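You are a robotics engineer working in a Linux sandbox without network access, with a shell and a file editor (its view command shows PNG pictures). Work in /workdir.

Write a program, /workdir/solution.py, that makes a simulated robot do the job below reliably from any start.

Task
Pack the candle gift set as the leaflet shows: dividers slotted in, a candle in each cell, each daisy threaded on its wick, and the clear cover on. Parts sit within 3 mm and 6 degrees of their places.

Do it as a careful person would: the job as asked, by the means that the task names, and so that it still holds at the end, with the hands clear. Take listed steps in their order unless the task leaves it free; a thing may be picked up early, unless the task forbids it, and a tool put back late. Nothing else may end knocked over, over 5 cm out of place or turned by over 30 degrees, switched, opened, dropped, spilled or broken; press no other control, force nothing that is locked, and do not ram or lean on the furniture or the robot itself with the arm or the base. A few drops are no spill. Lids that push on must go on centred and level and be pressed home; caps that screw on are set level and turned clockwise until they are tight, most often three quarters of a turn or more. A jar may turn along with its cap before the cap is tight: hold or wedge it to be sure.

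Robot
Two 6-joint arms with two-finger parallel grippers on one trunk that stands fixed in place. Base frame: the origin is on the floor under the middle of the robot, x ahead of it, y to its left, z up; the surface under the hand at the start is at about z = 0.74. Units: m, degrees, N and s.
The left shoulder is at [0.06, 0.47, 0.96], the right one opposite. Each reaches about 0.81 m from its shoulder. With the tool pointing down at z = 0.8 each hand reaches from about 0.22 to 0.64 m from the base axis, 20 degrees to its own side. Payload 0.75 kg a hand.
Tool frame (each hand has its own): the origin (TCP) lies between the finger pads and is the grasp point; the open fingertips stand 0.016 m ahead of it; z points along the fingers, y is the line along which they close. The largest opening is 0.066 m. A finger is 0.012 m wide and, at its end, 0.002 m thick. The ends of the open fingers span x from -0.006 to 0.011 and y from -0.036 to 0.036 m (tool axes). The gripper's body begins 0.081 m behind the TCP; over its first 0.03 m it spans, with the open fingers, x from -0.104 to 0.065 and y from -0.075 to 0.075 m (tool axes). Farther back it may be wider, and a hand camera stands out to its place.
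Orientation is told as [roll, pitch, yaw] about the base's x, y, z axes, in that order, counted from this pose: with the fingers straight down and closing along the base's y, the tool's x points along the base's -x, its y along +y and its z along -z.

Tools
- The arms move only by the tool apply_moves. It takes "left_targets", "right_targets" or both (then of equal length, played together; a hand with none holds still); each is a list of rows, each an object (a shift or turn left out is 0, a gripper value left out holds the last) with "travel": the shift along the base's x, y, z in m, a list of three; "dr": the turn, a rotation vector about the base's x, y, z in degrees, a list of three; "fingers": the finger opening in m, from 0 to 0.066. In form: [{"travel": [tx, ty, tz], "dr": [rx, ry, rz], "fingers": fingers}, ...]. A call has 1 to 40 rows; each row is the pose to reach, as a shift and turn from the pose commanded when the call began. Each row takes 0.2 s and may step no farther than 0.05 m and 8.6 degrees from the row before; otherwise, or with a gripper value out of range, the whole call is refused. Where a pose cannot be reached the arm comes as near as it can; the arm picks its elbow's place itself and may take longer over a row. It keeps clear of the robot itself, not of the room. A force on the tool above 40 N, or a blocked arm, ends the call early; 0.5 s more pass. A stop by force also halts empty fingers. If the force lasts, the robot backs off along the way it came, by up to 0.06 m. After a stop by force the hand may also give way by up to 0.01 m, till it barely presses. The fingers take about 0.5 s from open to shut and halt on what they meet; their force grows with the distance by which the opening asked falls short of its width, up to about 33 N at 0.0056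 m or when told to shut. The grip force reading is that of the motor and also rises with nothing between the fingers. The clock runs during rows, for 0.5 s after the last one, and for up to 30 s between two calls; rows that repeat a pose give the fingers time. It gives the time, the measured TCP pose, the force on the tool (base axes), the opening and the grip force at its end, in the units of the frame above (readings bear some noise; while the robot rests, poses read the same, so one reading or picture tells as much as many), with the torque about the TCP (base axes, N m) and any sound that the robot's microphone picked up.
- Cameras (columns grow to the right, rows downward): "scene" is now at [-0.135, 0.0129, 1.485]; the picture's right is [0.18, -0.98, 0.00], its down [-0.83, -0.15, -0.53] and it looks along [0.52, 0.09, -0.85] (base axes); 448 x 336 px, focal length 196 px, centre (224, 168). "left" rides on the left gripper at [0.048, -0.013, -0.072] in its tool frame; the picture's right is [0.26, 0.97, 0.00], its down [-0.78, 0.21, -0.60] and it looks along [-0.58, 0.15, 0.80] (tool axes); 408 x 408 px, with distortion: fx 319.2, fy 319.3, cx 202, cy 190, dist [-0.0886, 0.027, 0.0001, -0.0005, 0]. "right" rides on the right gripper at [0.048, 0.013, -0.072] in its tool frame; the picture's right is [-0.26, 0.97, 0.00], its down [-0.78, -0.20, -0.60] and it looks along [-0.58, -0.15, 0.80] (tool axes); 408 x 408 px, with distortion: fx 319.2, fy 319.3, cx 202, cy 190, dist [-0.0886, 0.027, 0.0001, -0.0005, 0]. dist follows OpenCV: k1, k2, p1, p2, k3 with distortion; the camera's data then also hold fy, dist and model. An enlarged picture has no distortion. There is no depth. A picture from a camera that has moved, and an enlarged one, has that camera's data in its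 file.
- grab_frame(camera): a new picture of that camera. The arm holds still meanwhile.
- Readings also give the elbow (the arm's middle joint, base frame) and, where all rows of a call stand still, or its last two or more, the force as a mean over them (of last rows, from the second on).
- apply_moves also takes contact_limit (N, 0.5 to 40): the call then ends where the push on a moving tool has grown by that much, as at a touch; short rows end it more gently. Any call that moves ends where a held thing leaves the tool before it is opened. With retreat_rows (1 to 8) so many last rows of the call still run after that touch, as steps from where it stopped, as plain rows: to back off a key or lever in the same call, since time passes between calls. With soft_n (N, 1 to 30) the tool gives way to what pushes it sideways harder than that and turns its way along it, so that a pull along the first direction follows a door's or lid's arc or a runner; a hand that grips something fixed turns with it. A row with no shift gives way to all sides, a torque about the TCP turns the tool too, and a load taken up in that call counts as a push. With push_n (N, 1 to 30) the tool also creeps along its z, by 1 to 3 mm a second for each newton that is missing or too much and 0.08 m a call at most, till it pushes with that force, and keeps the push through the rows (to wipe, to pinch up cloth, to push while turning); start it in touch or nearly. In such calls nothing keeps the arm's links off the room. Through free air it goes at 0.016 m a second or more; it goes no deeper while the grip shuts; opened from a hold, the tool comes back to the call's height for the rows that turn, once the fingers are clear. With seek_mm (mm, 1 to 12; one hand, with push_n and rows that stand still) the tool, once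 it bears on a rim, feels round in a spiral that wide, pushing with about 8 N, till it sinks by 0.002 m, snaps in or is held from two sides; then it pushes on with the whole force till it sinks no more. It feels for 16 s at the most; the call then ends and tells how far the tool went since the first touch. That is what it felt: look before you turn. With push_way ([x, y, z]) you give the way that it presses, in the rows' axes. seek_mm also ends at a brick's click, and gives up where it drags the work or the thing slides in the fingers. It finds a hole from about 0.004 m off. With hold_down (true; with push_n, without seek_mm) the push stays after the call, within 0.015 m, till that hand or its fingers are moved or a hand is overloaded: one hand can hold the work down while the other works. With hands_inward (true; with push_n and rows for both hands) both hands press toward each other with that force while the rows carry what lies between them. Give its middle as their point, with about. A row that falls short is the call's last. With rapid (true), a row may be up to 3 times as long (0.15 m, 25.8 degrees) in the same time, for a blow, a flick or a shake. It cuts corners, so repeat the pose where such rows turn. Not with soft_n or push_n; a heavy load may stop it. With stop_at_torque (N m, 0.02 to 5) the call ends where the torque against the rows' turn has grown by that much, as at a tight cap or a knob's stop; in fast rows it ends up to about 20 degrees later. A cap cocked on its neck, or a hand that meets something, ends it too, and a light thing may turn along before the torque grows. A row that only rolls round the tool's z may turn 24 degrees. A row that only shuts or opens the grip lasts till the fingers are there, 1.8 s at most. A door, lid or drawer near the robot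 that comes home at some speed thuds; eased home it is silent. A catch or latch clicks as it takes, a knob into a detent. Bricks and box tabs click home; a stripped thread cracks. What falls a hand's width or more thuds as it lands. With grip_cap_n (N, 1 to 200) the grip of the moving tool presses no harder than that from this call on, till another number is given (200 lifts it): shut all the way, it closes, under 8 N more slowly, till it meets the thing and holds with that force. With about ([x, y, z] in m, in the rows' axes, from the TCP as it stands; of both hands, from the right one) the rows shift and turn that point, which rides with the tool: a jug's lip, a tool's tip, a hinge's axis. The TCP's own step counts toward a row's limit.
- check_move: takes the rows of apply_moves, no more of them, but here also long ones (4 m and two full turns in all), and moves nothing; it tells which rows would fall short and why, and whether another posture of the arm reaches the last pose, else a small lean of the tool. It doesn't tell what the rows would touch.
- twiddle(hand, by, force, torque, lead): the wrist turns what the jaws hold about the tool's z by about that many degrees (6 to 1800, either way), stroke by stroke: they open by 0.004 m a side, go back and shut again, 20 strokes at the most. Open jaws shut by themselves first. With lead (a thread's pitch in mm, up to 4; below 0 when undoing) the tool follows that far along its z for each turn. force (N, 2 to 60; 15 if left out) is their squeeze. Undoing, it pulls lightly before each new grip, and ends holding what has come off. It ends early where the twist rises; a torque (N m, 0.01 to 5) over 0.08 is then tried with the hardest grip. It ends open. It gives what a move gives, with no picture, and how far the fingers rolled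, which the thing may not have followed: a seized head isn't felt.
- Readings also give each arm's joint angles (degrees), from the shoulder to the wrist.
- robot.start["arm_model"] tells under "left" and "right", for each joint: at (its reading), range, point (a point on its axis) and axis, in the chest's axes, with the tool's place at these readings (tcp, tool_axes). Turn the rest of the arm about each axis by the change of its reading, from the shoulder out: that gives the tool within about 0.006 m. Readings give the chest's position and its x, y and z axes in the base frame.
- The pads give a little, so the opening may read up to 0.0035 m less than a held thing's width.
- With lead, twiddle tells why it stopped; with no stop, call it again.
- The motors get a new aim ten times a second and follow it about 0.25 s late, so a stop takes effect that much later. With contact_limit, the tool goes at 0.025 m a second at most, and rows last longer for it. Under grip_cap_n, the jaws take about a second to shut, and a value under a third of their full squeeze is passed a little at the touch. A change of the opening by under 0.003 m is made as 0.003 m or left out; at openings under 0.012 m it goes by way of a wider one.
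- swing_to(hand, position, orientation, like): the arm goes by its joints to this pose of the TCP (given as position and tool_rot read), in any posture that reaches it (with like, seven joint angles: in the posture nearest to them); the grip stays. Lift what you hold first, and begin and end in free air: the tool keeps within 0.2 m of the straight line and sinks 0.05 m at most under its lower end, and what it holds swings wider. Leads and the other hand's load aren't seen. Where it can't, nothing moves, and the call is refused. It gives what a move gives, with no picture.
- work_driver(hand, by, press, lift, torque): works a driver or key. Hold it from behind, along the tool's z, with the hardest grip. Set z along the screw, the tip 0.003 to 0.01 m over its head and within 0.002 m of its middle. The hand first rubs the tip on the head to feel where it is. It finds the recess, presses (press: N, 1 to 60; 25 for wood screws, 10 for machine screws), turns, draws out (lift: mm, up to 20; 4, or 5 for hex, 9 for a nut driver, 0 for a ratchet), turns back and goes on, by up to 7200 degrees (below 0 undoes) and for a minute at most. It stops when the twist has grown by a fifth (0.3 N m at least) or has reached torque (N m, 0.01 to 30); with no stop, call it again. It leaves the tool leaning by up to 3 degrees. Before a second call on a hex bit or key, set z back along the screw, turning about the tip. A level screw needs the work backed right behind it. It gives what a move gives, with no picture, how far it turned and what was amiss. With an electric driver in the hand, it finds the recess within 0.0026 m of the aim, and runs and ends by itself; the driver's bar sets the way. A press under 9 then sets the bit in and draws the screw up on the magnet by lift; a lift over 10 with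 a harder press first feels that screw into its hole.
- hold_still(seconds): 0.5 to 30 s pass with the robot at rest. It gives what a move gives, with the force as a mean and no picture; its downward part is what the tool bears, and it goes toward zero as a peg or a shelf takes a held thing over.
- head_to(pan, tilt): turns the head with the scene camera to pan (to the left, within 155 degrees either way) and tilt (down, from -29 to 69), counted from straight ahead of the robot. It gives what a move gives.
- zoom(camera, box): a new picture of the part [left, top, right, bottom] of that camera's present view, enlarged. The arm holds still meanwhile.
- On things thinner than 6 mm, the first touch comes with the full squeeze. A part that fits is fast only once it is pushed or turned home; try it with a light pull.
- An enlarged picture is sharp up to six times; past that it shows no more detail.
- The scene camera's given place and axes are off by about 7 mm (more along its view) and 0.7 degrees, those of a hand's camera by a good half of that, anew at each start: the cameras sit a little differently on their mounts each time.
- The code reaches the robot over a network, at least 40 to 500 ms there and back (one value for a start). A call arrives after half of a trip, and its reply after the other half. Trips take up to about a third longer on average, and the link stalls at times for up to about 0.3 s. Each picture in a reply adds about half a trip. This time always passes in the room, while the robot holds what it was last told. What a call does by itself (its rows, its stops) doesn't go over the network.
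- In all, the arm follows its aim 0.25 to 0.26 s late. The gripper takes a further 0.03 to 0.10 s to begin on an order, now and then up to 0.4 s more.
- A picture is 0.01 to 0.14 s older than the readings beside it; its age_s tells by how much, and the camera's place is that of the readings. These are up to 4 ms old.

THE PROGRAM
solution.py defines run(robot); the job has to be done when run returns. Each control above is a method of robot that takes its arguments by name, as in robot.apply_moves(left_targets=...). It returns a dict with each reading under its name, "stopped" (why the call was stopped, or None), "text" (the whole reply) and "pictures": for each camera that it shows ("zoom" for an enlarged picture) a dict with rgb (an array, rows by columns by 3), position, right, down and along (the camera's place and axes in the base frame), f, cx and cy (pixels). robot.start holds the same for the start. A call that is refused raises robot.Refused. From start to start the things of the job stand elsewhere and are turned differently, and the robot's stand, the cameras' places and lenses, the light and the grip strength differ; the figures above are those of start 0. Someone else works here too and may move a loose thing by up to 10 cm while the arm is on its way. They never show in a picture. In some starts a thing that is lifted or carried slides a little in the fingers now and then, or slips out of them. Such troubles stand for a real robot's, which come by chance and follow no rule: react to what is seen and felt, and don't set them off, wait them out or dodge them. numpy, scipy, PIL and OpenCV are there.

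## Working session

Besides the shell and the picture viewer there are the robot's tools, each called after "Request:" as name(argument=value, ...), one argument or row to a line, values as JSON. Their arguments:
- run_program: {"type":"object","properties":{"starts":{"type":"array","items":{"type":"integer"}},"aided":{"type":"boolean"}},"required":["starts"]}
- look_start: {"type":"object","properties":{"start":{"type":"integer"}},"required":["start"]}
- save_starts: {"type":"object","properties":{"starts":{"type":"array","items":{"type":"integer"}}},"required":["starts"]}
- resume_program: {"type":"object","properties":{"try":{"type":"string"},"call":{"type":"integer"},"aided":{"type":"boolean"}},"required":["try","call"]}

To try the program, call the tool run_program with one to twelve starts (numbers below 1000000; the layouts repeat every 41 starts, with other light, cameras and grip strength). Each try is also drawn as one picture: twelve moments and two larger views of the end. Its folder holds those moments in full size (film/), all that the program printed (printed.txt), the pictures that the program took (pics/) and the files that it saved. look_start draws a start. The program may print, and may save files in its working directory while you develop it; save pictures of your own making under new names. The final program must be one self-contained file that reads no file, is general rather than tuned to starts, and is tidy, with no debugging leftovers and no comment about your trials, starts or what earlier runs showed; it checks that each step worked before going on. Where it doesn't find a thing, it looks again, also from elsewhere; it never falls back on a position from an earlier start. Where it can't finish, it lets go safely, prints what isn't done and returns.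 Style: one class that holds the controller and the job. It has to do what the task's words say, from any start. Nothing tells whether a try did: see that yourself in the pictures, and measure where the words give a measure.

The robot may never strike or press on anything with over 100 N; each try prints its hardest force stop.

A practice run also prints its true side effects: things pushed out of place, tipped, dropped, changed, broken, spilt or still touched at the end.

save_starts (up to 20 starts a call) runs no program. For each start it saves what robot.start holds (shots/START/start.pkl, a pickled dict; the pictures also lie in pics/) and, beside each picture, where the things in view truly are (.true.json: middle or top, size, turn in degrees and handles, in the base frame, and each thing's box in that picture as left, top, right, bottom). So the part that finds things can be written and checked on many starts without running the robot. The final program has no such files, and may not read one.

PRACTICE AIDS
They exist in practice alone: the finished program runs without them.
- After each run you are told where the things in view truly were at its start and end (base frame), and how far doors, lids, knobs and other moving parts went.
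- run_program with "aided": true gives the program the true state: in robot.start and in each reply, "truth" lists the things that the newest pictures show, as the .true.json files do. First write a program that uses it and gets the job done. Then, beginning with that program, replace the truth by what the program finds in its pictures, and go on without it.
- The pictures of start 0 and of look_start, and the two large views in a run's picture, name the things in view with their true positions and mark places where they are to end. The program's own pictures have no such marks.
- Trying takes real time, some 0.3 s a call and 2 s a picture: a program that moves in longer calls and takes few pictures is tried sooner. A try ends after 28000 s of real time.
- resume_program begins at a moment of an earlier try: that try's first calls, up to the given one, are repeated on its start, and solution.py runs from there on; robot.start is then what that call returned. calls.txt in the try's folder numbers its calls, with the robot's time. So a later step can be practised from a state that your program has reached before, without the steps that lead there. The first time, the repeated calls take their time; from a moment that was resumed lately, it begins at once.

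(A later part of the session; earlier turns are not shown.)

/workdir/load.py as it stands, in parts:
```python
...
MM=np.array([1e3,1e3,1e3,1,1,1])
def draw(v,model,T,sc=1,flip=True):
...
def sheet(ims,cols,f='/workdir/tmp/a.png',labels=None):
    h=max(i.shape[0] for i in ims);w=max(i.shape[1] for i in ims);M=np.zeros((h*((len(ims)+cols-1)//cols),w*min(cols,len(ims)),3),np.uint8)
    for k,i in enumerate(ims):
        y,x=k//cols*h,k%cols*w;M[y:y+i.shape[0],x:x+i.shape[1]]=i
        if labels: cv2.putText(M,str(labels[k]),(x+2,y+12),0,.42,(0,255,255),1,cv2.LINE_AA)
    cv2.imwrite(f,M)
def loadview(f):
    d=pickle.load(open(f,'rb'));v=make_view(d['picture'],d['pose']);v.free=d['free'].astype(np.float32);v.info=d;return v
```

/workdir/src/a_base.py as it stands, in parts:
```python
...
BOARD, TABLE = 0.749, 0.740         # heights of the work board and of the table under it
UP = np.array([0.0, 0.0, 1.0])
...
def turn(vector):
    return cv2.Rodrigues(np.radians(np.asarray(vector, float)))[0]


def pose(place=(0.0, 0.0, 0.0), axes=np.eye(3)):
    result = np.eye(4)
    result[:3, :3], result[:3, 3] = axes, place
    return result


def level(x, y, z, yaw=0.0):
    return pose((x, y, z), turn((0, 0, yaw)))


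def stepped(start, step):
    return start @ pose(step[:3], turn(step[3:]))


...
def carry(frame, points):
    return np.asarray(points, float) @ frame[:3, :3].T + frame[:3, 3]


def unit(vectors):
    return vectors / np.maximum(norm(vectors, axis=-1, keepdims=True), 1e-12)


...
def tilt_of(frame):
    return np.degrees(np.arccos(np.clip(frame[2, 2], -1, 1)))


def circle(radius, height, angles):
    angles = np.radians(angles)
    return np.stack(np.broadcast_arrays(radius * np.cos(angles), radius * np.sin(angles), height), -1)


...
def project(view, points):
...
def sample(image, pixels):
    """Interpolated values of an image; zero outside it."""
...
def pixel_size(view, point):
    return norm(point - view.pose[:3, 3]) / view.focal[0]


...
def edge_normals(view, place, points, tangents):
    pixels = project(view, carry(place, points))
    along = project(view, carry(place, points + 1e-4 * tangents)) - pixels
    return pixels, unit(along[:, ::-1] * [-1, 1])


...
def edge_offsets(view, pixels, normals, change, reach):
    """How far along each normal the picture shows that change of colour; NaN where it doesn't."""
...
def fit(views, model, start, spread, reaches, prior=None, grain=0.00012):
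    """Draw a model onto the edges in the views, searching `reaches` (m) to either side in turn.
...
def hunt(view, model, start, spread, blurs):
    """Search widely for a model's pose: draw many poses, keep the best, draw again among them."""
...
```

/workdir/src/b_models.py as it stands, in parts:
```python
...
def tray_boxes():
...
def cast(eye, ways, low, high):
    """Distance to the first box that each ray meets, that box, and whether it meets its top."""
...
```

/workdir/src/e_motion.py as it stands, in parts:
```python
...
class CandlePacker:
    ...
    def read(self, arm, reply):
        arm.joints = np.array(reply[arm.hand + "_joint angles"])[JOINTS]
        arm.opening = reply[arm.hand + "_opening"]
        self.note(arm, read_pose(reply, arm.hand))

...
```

View /workdir/tmp/a.png

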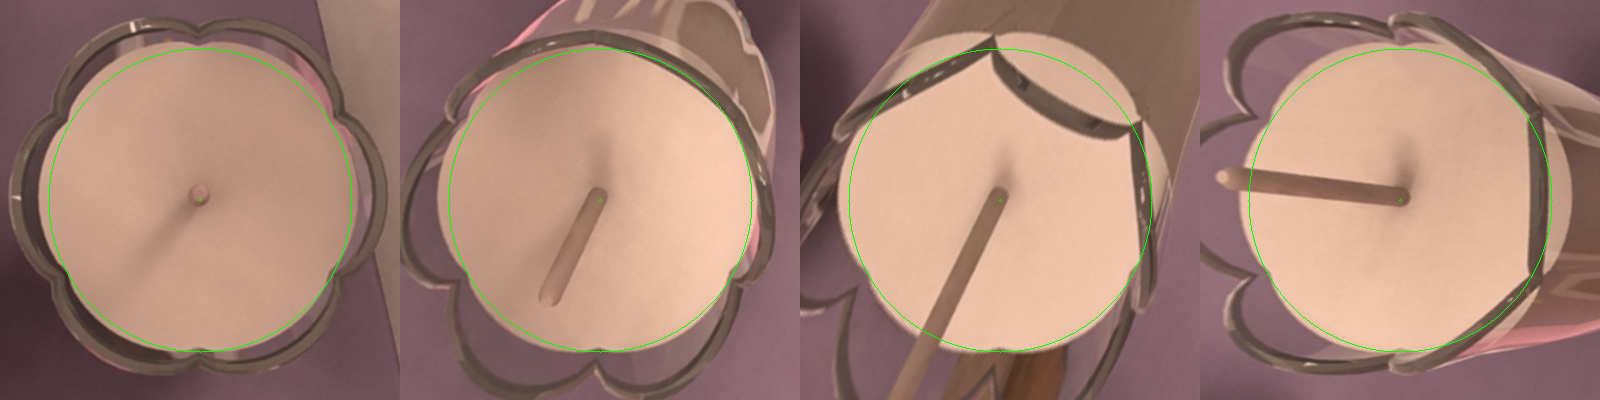

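```bash
cd /workdir; cat > geo.py <<'E'
exec(open('/workdir/load.py').read())
from scipy.optimize import least_squares
def shape_fit(V,T,curves,p0,sig,reaches,names=None,vs=(.0006,.15)):
    p=np.array(p0,float);n=len(p);X=np.zeros((len(V),6));G=np.zeros(6);S=np.array([vs[0]]*3+[vs[1]]*3)
    def Tv(G,x): return stepped(stepped(T,G),x)
    for reach in reaches:
        obs=[]
        for v,x in zip(V,X):
            P=Tv(G,x);pts,tan,ch,ok=curves(p,v,P);px,nm=edge_normals(v,P,pts,tan)
            ok=ok&(sample(v.free,px+3*nm)>.99)&(sample(v.free,px-3*nm)>.99)
            off=edge_offsets(v,px,nm,unit(ch),max(2,reach/pixel_size(v,P[:3,3])));ok&=np.isfinite(off)
            obs.append((ok,(px+off[:,None]*nm)[ok],nm[ok]))
        def res(z):
            pp=z[:n]*sig+p0;g=np.r_[z[n:n+2]*.003,z[n+2]*GZ,z[n+3:n+5]*GT,z[n+5]*3];out=[z]
            for k,(v,(ok,at,nm)) in enumerate(zip(V,obs)):
                P=Tv(g,z[n+6+6*k:n+12+6*k]*S);pts=curves(pp,v,P)[0][ok];r=((project(v,carry(P,pts))-at)*nm).sum(1)/max(.4,reach/pixel_size(v,P[:3,3])/5)
                out.append(np.sign(r)*np.sqrt(np.log1p(r*r)))
            return np.concatenate(out)
        if reach==reaches[0]: z=np.zeros(n+6+6*len(V))
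        z=least_squares(res,z,max_nfev=12).x;p=z[:n]*sig+p0;G=np.r_[z[n:n+2]*.003,z[n+2]*GZ,z[n+3:n+5]*GT,z[n+5]*3];X=z[n+6:].reshape(-1,6)*S
    print(dict(zip(names,p.round(2).tolist())));print(G*MM);print(X*MM)
    def model(v,P):
        pts,tan,ch,ok=curves(p,v,P);return pts[ok],tan[ok],ch[ok]
    return p,model,[Tv(G,x) for x in X]
GZ=GT=0
def facing(view,place,points,tangents,toward):
    pixels,normals=edge_normals(view,place,points,tangents)
    return ((project(view,carry(place,points+toward))-pixels)*normals).sum(1)
E
cat > geo1.py <<'E'
exec(open('/workdir/geo.py').read())
V=[loadview(f'runs/020_start3/v0{k}_right_candle.pkl') for k in range(24,29)]
b=V[0].info['board'][:3,3]-(.513,.13,BOARD)
T=level(.32+b[0],-.153+b[1],BOARD,167)
A=np.arange(2.5,360,5)
def curves(p,v,P):
    rw,rw1,zw,r0,r1,z0,z1,t,pw,rk,zk,pz=p
    def loop(r,dr,z,dz):
        f=lambda a:(lambda L:circle((r+dr*L**pw)*1e-3,(z+dz*L**pz)*1e-3,a))(np.abs(np.cos(np.radians(3*a))))
        return f(A),unit(f(A+.5)-f(A-.5))
    wax,outer,inner=loop(rw,rw1,zw,0),loop(r0,r1,z0,z1),loop(r0-t,r1,z0,z1)
    out=circle(.001,0,A);eye=carry(inv(P),v.pose[:3,3]);side=unit(np.cross(UP,eye));zs=np.linspace(zw+2,zk-2,8)[:,None]*UP*1e-3
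    tip=(zk-rk)*1e-3*UP;w=unit(eye-tip);up=np.cross(w,side);up*=np.sign(up[2]);aa=np.radians(np.linspace(-50,50,5))[:,None];o=np.cos(aa)*up+np.sin(aa)*side
    pts=np.vstack([wax[0],outer[0],inner[0],zs+rk*1e-3*side,zs-rk*1e-3*side,tip+rk*1e-3*o]);tan=np.vstack([wax[1],outer[1],inner[1],np.tile(UP,(16,1)),np.cross(o,w)])
    toward=np.vstack([-out,out,-out,np.tile(side*1e-3,(8,1)),np.tile(-side*1e-3,(8,1)),o*1e-3]);f=facing(v,P,pts,tan,toward)
    px=project(v,carry(P,pts));n=len(A);ok=np.abs(f)>1
    d=norm(px[:n,None]-px[None,n:3*n],axis=2).min(1);ok[:n]&=d*pixel_size(v,P[:3,3])>.0012
    e=eye-pts[3*n:];hit=pts[3*n:]+e*((zw*1e-3-pts[3*n:,2])/e[:,2])[:,None];sg=np.ones(len(pts));sg[3*n:]=np.where(norm(hit[:,:2],axis=1)<.019,1,-1)
    return pts,tan,(np.sign(f)*sg)[:,None]*np.ones(3),ok
p,model,Ts=shape_fit(V,T,curves,np.array([19.2,.9,49,20.5,1.5,51,6,1.3,1,1.3,69,1]),np.array([1,1,1,1,1,2,2,.5,.5,.3,1,.5]),(.002,.0015,.001,.0006,.0004),'rw rw1 zw r0 r1 z0 z1 t pw rk zk pz'.split())
sheet([draw(v,model,P,1.4) for v,P in zip(V,Ts)],3)
pickle.dump(Ts,open('tmp/cand_T.pk','wb'))
E
python3 geo1.py
```

```text
{'rw': 18.66, 'rw1': 1.33, 'zw': 49.12, 'r0': 20.82, 'r1': 1.88, 'z0': 49.11, 'z1': 5.91, 't': 1.88, 'pw': 0.53, 'rk': 1.23, 'zk': 69.1, 'pz': 0.58}
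[-0.25  0.4   0.    0.   -0.    0.16]
[[-0.06  0.16 -0.17  0.08  0.07  0.  ]
 [-0.04  0.1   0.13 -0.13  0.04  0.02]
 [ 0.04  0.07 -0.04 -0.07  0.05 -0.01]
 [ 0.22 -0.1  -0.03 -0.12  0.17 -0.01]
 [-0.18 -0.22  0.01 -0.02  0.03  0.01]]
```

View /workdir/tmp/a.png

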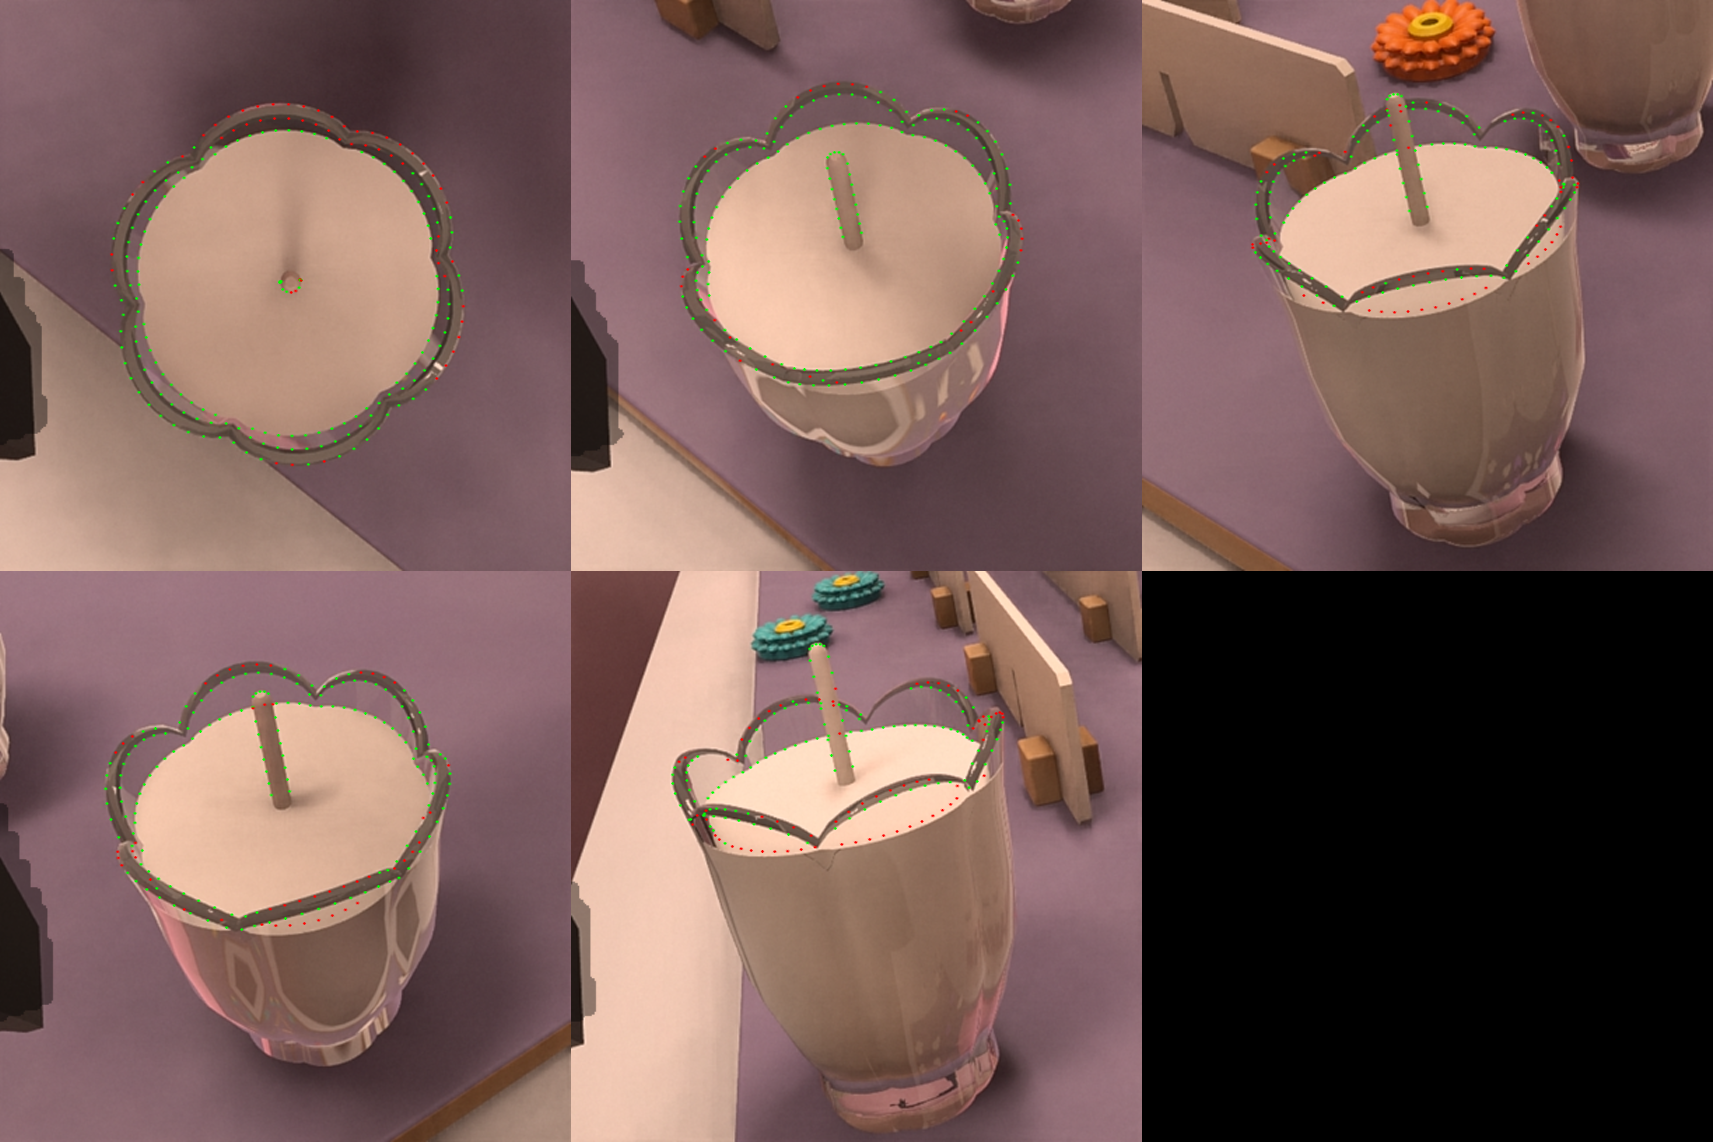

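```bash
cd /workdir; python3 - <<'E'
s=open('/workdir/geo1.py').read()
s=s.replace("rk,zk,pz=p","rk,zk,pz,zi=p").replace("loop(r0-t,r1,z0,z1)","loop(r0-t,r1,z0+zi,z1)").replace("69,1])","69,.6,0])").replace(".3,1,.5])",".3,1,.5,1])").replace("zk pz'","zk pz zi'")
s=s.replace("    e=eye-pts[3*n:]","    ok[:n]&=((eye-pts[:n])*out).sum(1)<0\n    e=eye-pts[3*n:]")
s=s.replace("sheet([draw(v,model,P,1.4) for v,P in zip(V,Ts)],3)","""ims=[draw(v,model,P,1) for v,P in zip(V,Ts)][1:4]
def side(v,P,res=.00016,ext=(.032,-.004,.072)):
    eye=carry(inv(P),v.pose[:3,3]);sd=unit(np.cross(UP,eye));u,z=np.meshgrid(np.arange(-ext[0],ext[0],res),np.arange(ext[2],ext[1],-res))
    im=sample(v.rgb,project(v,carry(P,u[...,None]*sd+z[...,None]*UP)))[...,::-1].copy();im=np.clip((im.astype(float)-im.mean())*1.6+128,0,255).astype(np.uint8)
    for r in np.arange(-30,31,5):
        for h in np.arange(0,71,5): cv2.circle(im,(int(round((r*1e-3+ext[0])/res)),int(round((ext[2]-h*1e-3)/res))),1,(0,255,0) if r%10==0 and h%10==0 else (255,0,0),-1)
    return im
ims.append(side(V[4],Ts[4]))
W=[loadview(f'runs/020_start3/v0{k}_right_lying.pkl') for k in (31,32,33,34)]
R=turn((0,0,10))@turn((0,80,0));TL=pose(np.array([.428,-.324,.759])+b-R[:,2]*.0345,R)
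ims+=[side(v,TL) for v in (W[0],W[1],W[3])]+[side(V[2],Ts[2])]
sheet(ims,4)""")
open('/workdir/geo1.py','w').write(s)
E
python3 geo1.py; cat > geo2.py <<'E'
exec(open('/workdir/geo.py').read())
V=[loadview(f'runs/020_start3/v0{k}_left_daisy.pkl') for k in range(36,40)]
b=V[0].info['board'][:3,3]-(.513,.13,BOARD)
T=level(.423+b[0],.332+b[1],BOARD,127)
A=np.arange(0,360,7.5)
def curves(p,v,P):
    rh,zh,r1,z1,r2,z2=p*1e-3;out=circle(.001,0,A);tan=circle(1,0,A+90);eye=carry(inv(P),v.pose[:3,3]);n=len(A)
    pts=np.vstack([circle(rh,zh,A),circle(r1,z1,A),circle(r2,z2,A)]);tan=np.vstack([tan]*3);f=facing(v,P,pts,tan,np.vstack([out,-out,-out]))
    ch=np.vstack([np.tile((1,1,.2),(n,1)),np.tile((.2,1,-1),(n,1)),np.tile((.2,1,-1),(n,1))])*np.sign(f)[:,None]
    near=(unit(eye-pts[:n])*out*1e3).sum(1)
    return pts,tan,ch,np.r_[np.ones(n,bool),near<.1,near>.3]
p,model,Ts=shape_fit(V,T,curves,np.array([2,9,5,7.8,5,6.5]),np.array([.5,.3,.5,1,.5,1]),(.0012,.0008,.0005,.0003,.0002),'rh zh r1 z1 r2 z2'.split())
ims=[draw(v,model,P,1) for v,P in zip(V,Ts)]
def side(v,P,res=.00008,ext=(.016,-.008,.018)):
    eye=carry(inv(P),v.pose[:3,3]);sd=unit(np.cross(UP,eye));u,z=np.meshgrid(np.arange(-ext[0],ext[0],res),np.arange(ext[2],ext[1],-res))
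    im=sample(v.rgb,project(v,carry(P,u[...,None]*sd+z[...,None]*UP)))[...,::-1].copy()
    for r in np.arange(-14,15,2):
        for h in np.arange(0,11,2): cv2.circle(im,(int(round((r*1e-3+ext[0])/res)),int(round((ext[2]-h*1e-3)/res))),1,(0,255,0) if r%10==0 and h%10==0 else (255,255,255),-1)
    return im
g=np.stack(np.meshgrid(np.arange(-200,200),np.arange(-200,200)),-1)*.00008
for v,P in list(zip(V,Ts))[:3]:
    im=sample(v.rgb,project(v,carry(P,np.dstack([g[...,0],-g[...,1],np.full(g.shape[:2],.007)]))))[...,::-1].copy()
    for r in(12,13.5): cv2.circle(im,(200,200),int(r/.08),(0,255,0))
    ims.append(im)
sheet(ims+[side(V[3],Ts[3])],4,'tmp/b.png')
E
python3 geo2.py
```

```text
{'rw': 18.66, 'rw1': 1.33, 'zw': 49.13, 'r0': 20.84, 'r1': 1.87, 'z0': 49.22, 'z1': 5.87, 't': 1.88, 'pw': 0.53, 'rk': 1.23, 'zk': 69.12, 'pz': 0.6, 'zi': -0.06}
[-0.26  0.38 -0.   -0.    0.    0.16]
[[-0.08  0.17 -0.15  0.07  0.1   0.01]
 [-0.03  0.1   0.14 -0.15  0.05  0.01]
 [ 0.03  0.08 -0.03 -0.12  0.08 -0.01]
 [ 0.22 -0.08 -0.02 -0.12  0.21 -0.01]
 [-0.15 -0.24 -0.01 -0.07  0.01  0.  ]]
{'rh': 2.02, 'zh': 8.99, 'r1': 5.11, 'z1': 8.33, 'r2': 5.13, 'z2': 6.69}
[-0.04  0.05  0.   -0.    0.   -0.03]
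[[-0.11  0.04 -0.32  0.03  0.04 -0.  ]
 [ 0.29  0.22  0.26 -0.01 -0.01  0.  ]
 [ 0.06  0.14  0.05 -0.03  0.02  0.  ]
 [-0.25 -0.39  0.23 -0.04 -0.02 -0.  ]]
```

View /workdir/tmp/a.png

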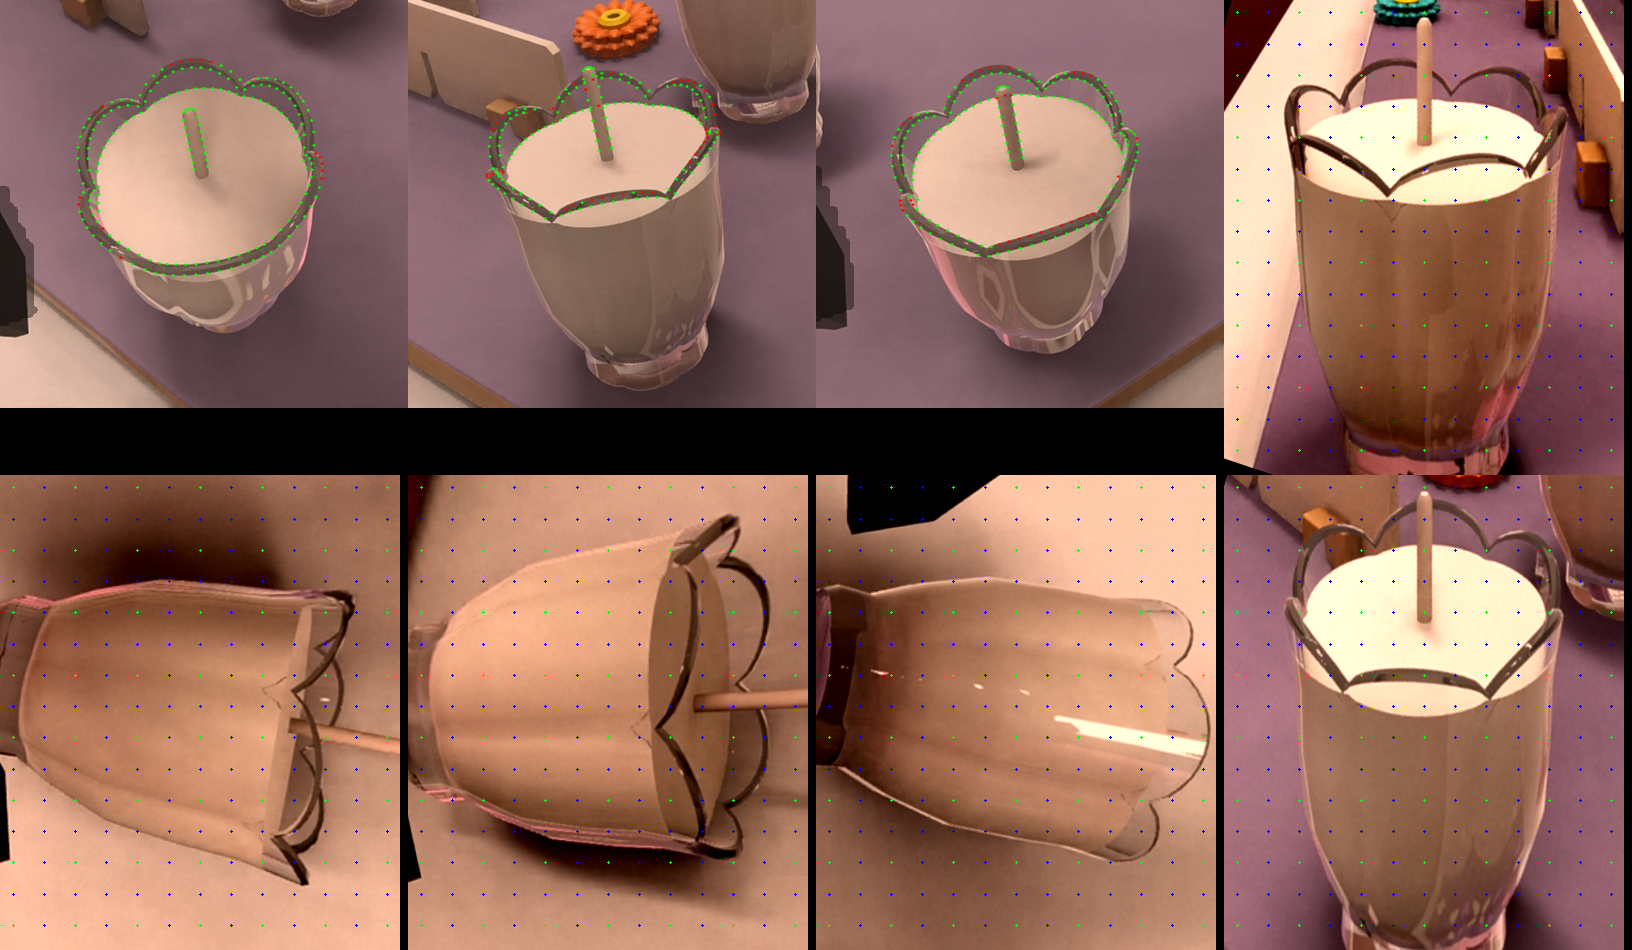

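View /workdir/tmp/b.png

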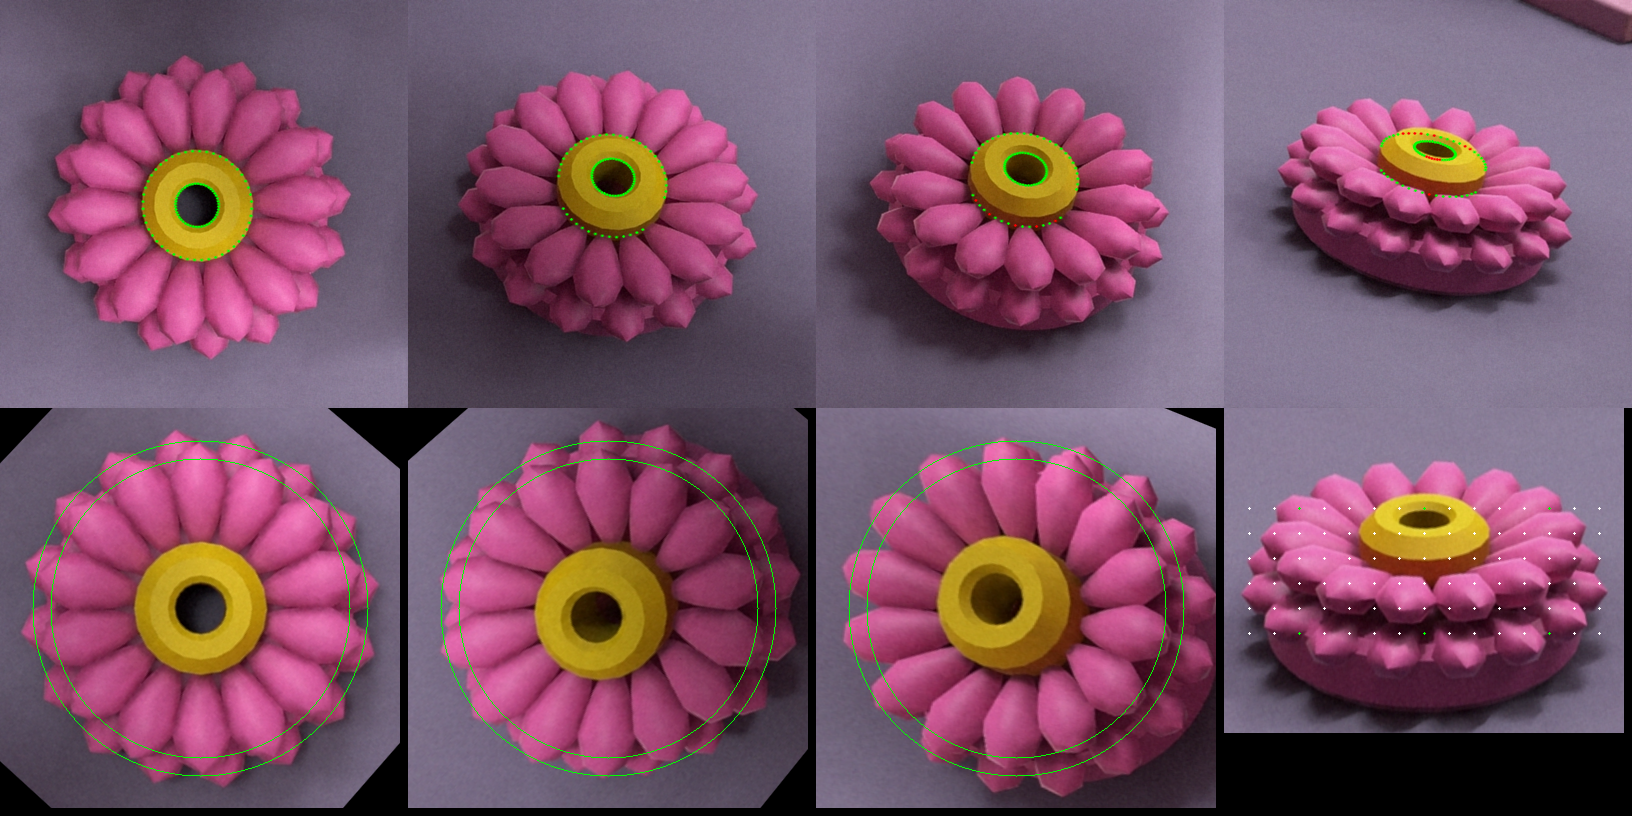

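```bash
cd /workdir; cat > geo3.py <<'E'
exec(open('/workdir/geo.py').read())
V=[loadview(f'runs/021_start3/v0{k}_left_cover.pkl') for k in range(40,50)]
T=level(.544,.546,.746,-101.2)
def seg(a,b,n): 
    a,b=np.array(a,float)*1e-3,np.array(b,float)*1e-3;return np.linspace(a,b,n+2)[1:-1],np.tile(unit(b-a),(n,1))
LOW,HIGH=np.array([[-.010,-.010,.0835],[-.008,-.04,.085]]),np.array([[.010,.010,.102],[.008,.04,.101]])
def curves(p,v,P):
    w,hx,H,zb=p;S=[];to=[]
    for sx,sy in product((1,-1),repeat=2):
        S+=[seg((sx*14,sy*w,H),(sx*hx,sy*w,H),14),seg((sx*hx,sy*w,H),(sx*hx,sy*w,zb),16)];to+=[np.tile((0,-sy*.001,0),(30,1))]
        S+=[seg((sx*hx,sy*w,zb),(sx*hx,0,zb),2)];to+=[np.tile((0,0,.001),(2,1))]
    pts,tan=np.vstack([s[0] for s in S]),np.vstack([s[1] for s in S]);f=facing(v,P,pts,tan,np.vstack(to));eye=carry(inv(P),v.pose[:3,3])
    ok=(np.abs(f)>.3)&(cast(eye,unit(pts-eye),LOW,HIGH)[0]>1)
    return pts,tan,np.sign(f)[:,None]*np.array((.35,-1,-.55)),ok
p0=np.array([6,69,83,3.])
def model(v,P):
    a=curves(p0,v,P);return tuple(x[a[3]] for x in a[:3])
sp=np.array([.01,.01,.005,3,3,6]);T=hunt(V[0],model,T,sp,(.008,.004,.002,.001));r=fit(V,model,T,sp,(.006,.004,.002,.001));T=r.pose;print(T,r.share,tilt_of(T))
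GZ=0;GT=2
p,model,Ts=shape_fit(V,T,curves,p0,np.array([1,2,2,5]),(.004,.002,.001,.0006),'w hx H zb'.split())
ims=[draw(v,model,P,1) for v,P in zip(V,Ts)];ims=[ims[k] for k in(0,4,6,8)]
def plane(v,P,o,a,b,res=.0002):
    u,z=np.meshgrid(np.arange(-204,204)*res,np.arange(204,-204,-1)*res);im=sample(v.rgb,project(v,carry(P,np.array(o)+u[...,None]*a+z[...,None]*b)))[...,::-1].copy()
    for r,h in product(range(-40,41,5),repeat=2): cv2.circle(im,(int(204+r*1e-3/res),int(204-h*1e-3/res)),1,(0,255,0) if r%10==0 and h%10==0 else (255,255,255),-1)
    return im
X,Y,Z=np.eye(3);H=p[2]*1e-3
for k in(5,7,9):
    e=carry(inv(Ts[k]),V[k].pose[:3,3]);print(e);ims.append(plane(V[k],Ts[k],(np.sign(e[0])*.0065,0,H),Y,Z))
ims.append(plane(V[1],Ts[1],(0,0,H+.012),Y,X))
# tray
W=[loadview(f) for f in sorted(glob.glob('runs/021_start3/v*tray*.pkl'))];B=W[0].info['board']
def tray(p,v,P):
    xi,xt,H,xo,zc,xf,zf=p;S=[];to=[];ch=[]
    for sx,sy in((-1,0),(0,1)):
      for (x,z,t,c) in((xi,H,(1,0),1),(xt,H,(-1,0),1),(xo,zc,(0,1),1),(xf,zf,(-1,0),1),(xo,5,(1,0),1)):
        a,b=((-x,-20,z),(-x,122,z)) if sx else ((-60,x+62,z),(0,x+62,z));S.append(seg(a,b,60));to.append(np.tile(np.array((sx,sy,0))*t[0]*1e-3+Z*t[1]*1e-3,(60,1)))
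    pts,tan=np.vstack([s[0] for s in S]),np.vstack([s[1] for s in S]);f=facing(v,P,pts,tan,np.vstack(to));eye=carry(inv(P),v.pose[:3,3])
    bx=tray_boxes();ok=(np.abs(f)>.3)&(cast(eye,unit(pts-eye),np.array([b[0] for b in bx]),np.array([b[1] for b in bx]))[0]>norm(pts-eye,axis=1)-.003)
    return pts,tan,np.sign(f)[:,None]*np.ones(3),ok
GT=0
p,model,Ts=shape_fit(W,B,tray,np.array([62,63.2,27,64.5,25,70.5,5]),np.array([.3,.5,.3,.3,1,.5,.5]),(.001,.0007,.0005,.0004),'xi xt H xo zc xf zf'.split())
ims+=[draw(v,model,P,1) for v,P in list(zip(W,Ts))[:4]]
sheet(ims,4)
E
python3 geo3.py
```

```text
[[-0.24  0.97 -0.05  0.55]
 [-0.97 -0.24  0.04  0.54]
 [ 0.03  0.06  1.    0.74]
 [ 0.    0.    0.    1.  ]] 0.30039525691699603 3.9241706927805344
{'w': 7.15, 'hx': 69.14, 'H': 81.91, 'zb': 2.51}
[ 3.37 -6.16  0.   -4.08 -2.17 -1.03]
[[ 0.13  0.29 -0.55 -0.1   0.    0.04]
 [ 0.13  0.29 -1.18 -0.09  0.03 -0.09]
 [-0.06 -0.07  0.52 -0.02 -0.03 -0.08]
 [ 0.07 -0.08  0.53 -0.03  0.03 -0.06]
 [-0.33  0.09 -0.63 -0.09 -0.03  0.05]
 [-0.49  0.01 -0.76 -0.14  0.02  0.08]
 [-0.01 -0.19  0.51  0.08  0.   -0.01]
 [-0.14 -0.    0.55  0.15  0.07 -0.04]
 [ 0.19 -0.03  0.25  0.06 -0.08  0.04]
 [ 0.66 -0.54  0.67  0.16 -0.03  0.06]]
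[ 0.13 -0.04  0.23]
[-0.15 -0.07  0.23]
[ 0.09 -0.19  0.19]
{'xi': 61.69, 'xt': 63.25, 'H': 27.65, 'xo': 64.73, 'zc': 24.6, 'xf': 70.64, 'zf': 5.08}
[ 0.13 -0.2  -0.    0.   -0.   -0.03]
[[-0.04 -0.22 -0.23 -0.09 -0.01 -0.02]
 [-0.17 -0.04  0.11 -0.21  0.05  0.  ]
 [-0.05  0.08 -0.36  0.11 -0.13 -0.  ]
 [ 0.4   0.16  0.23 -0.09 -0.1   0.06]
 [ 0.09  0.    1.12 -0.   -0.23 -0.02]
 [-0.24  0.01 -0.16  0.01 -0.06 -0.03]]
```

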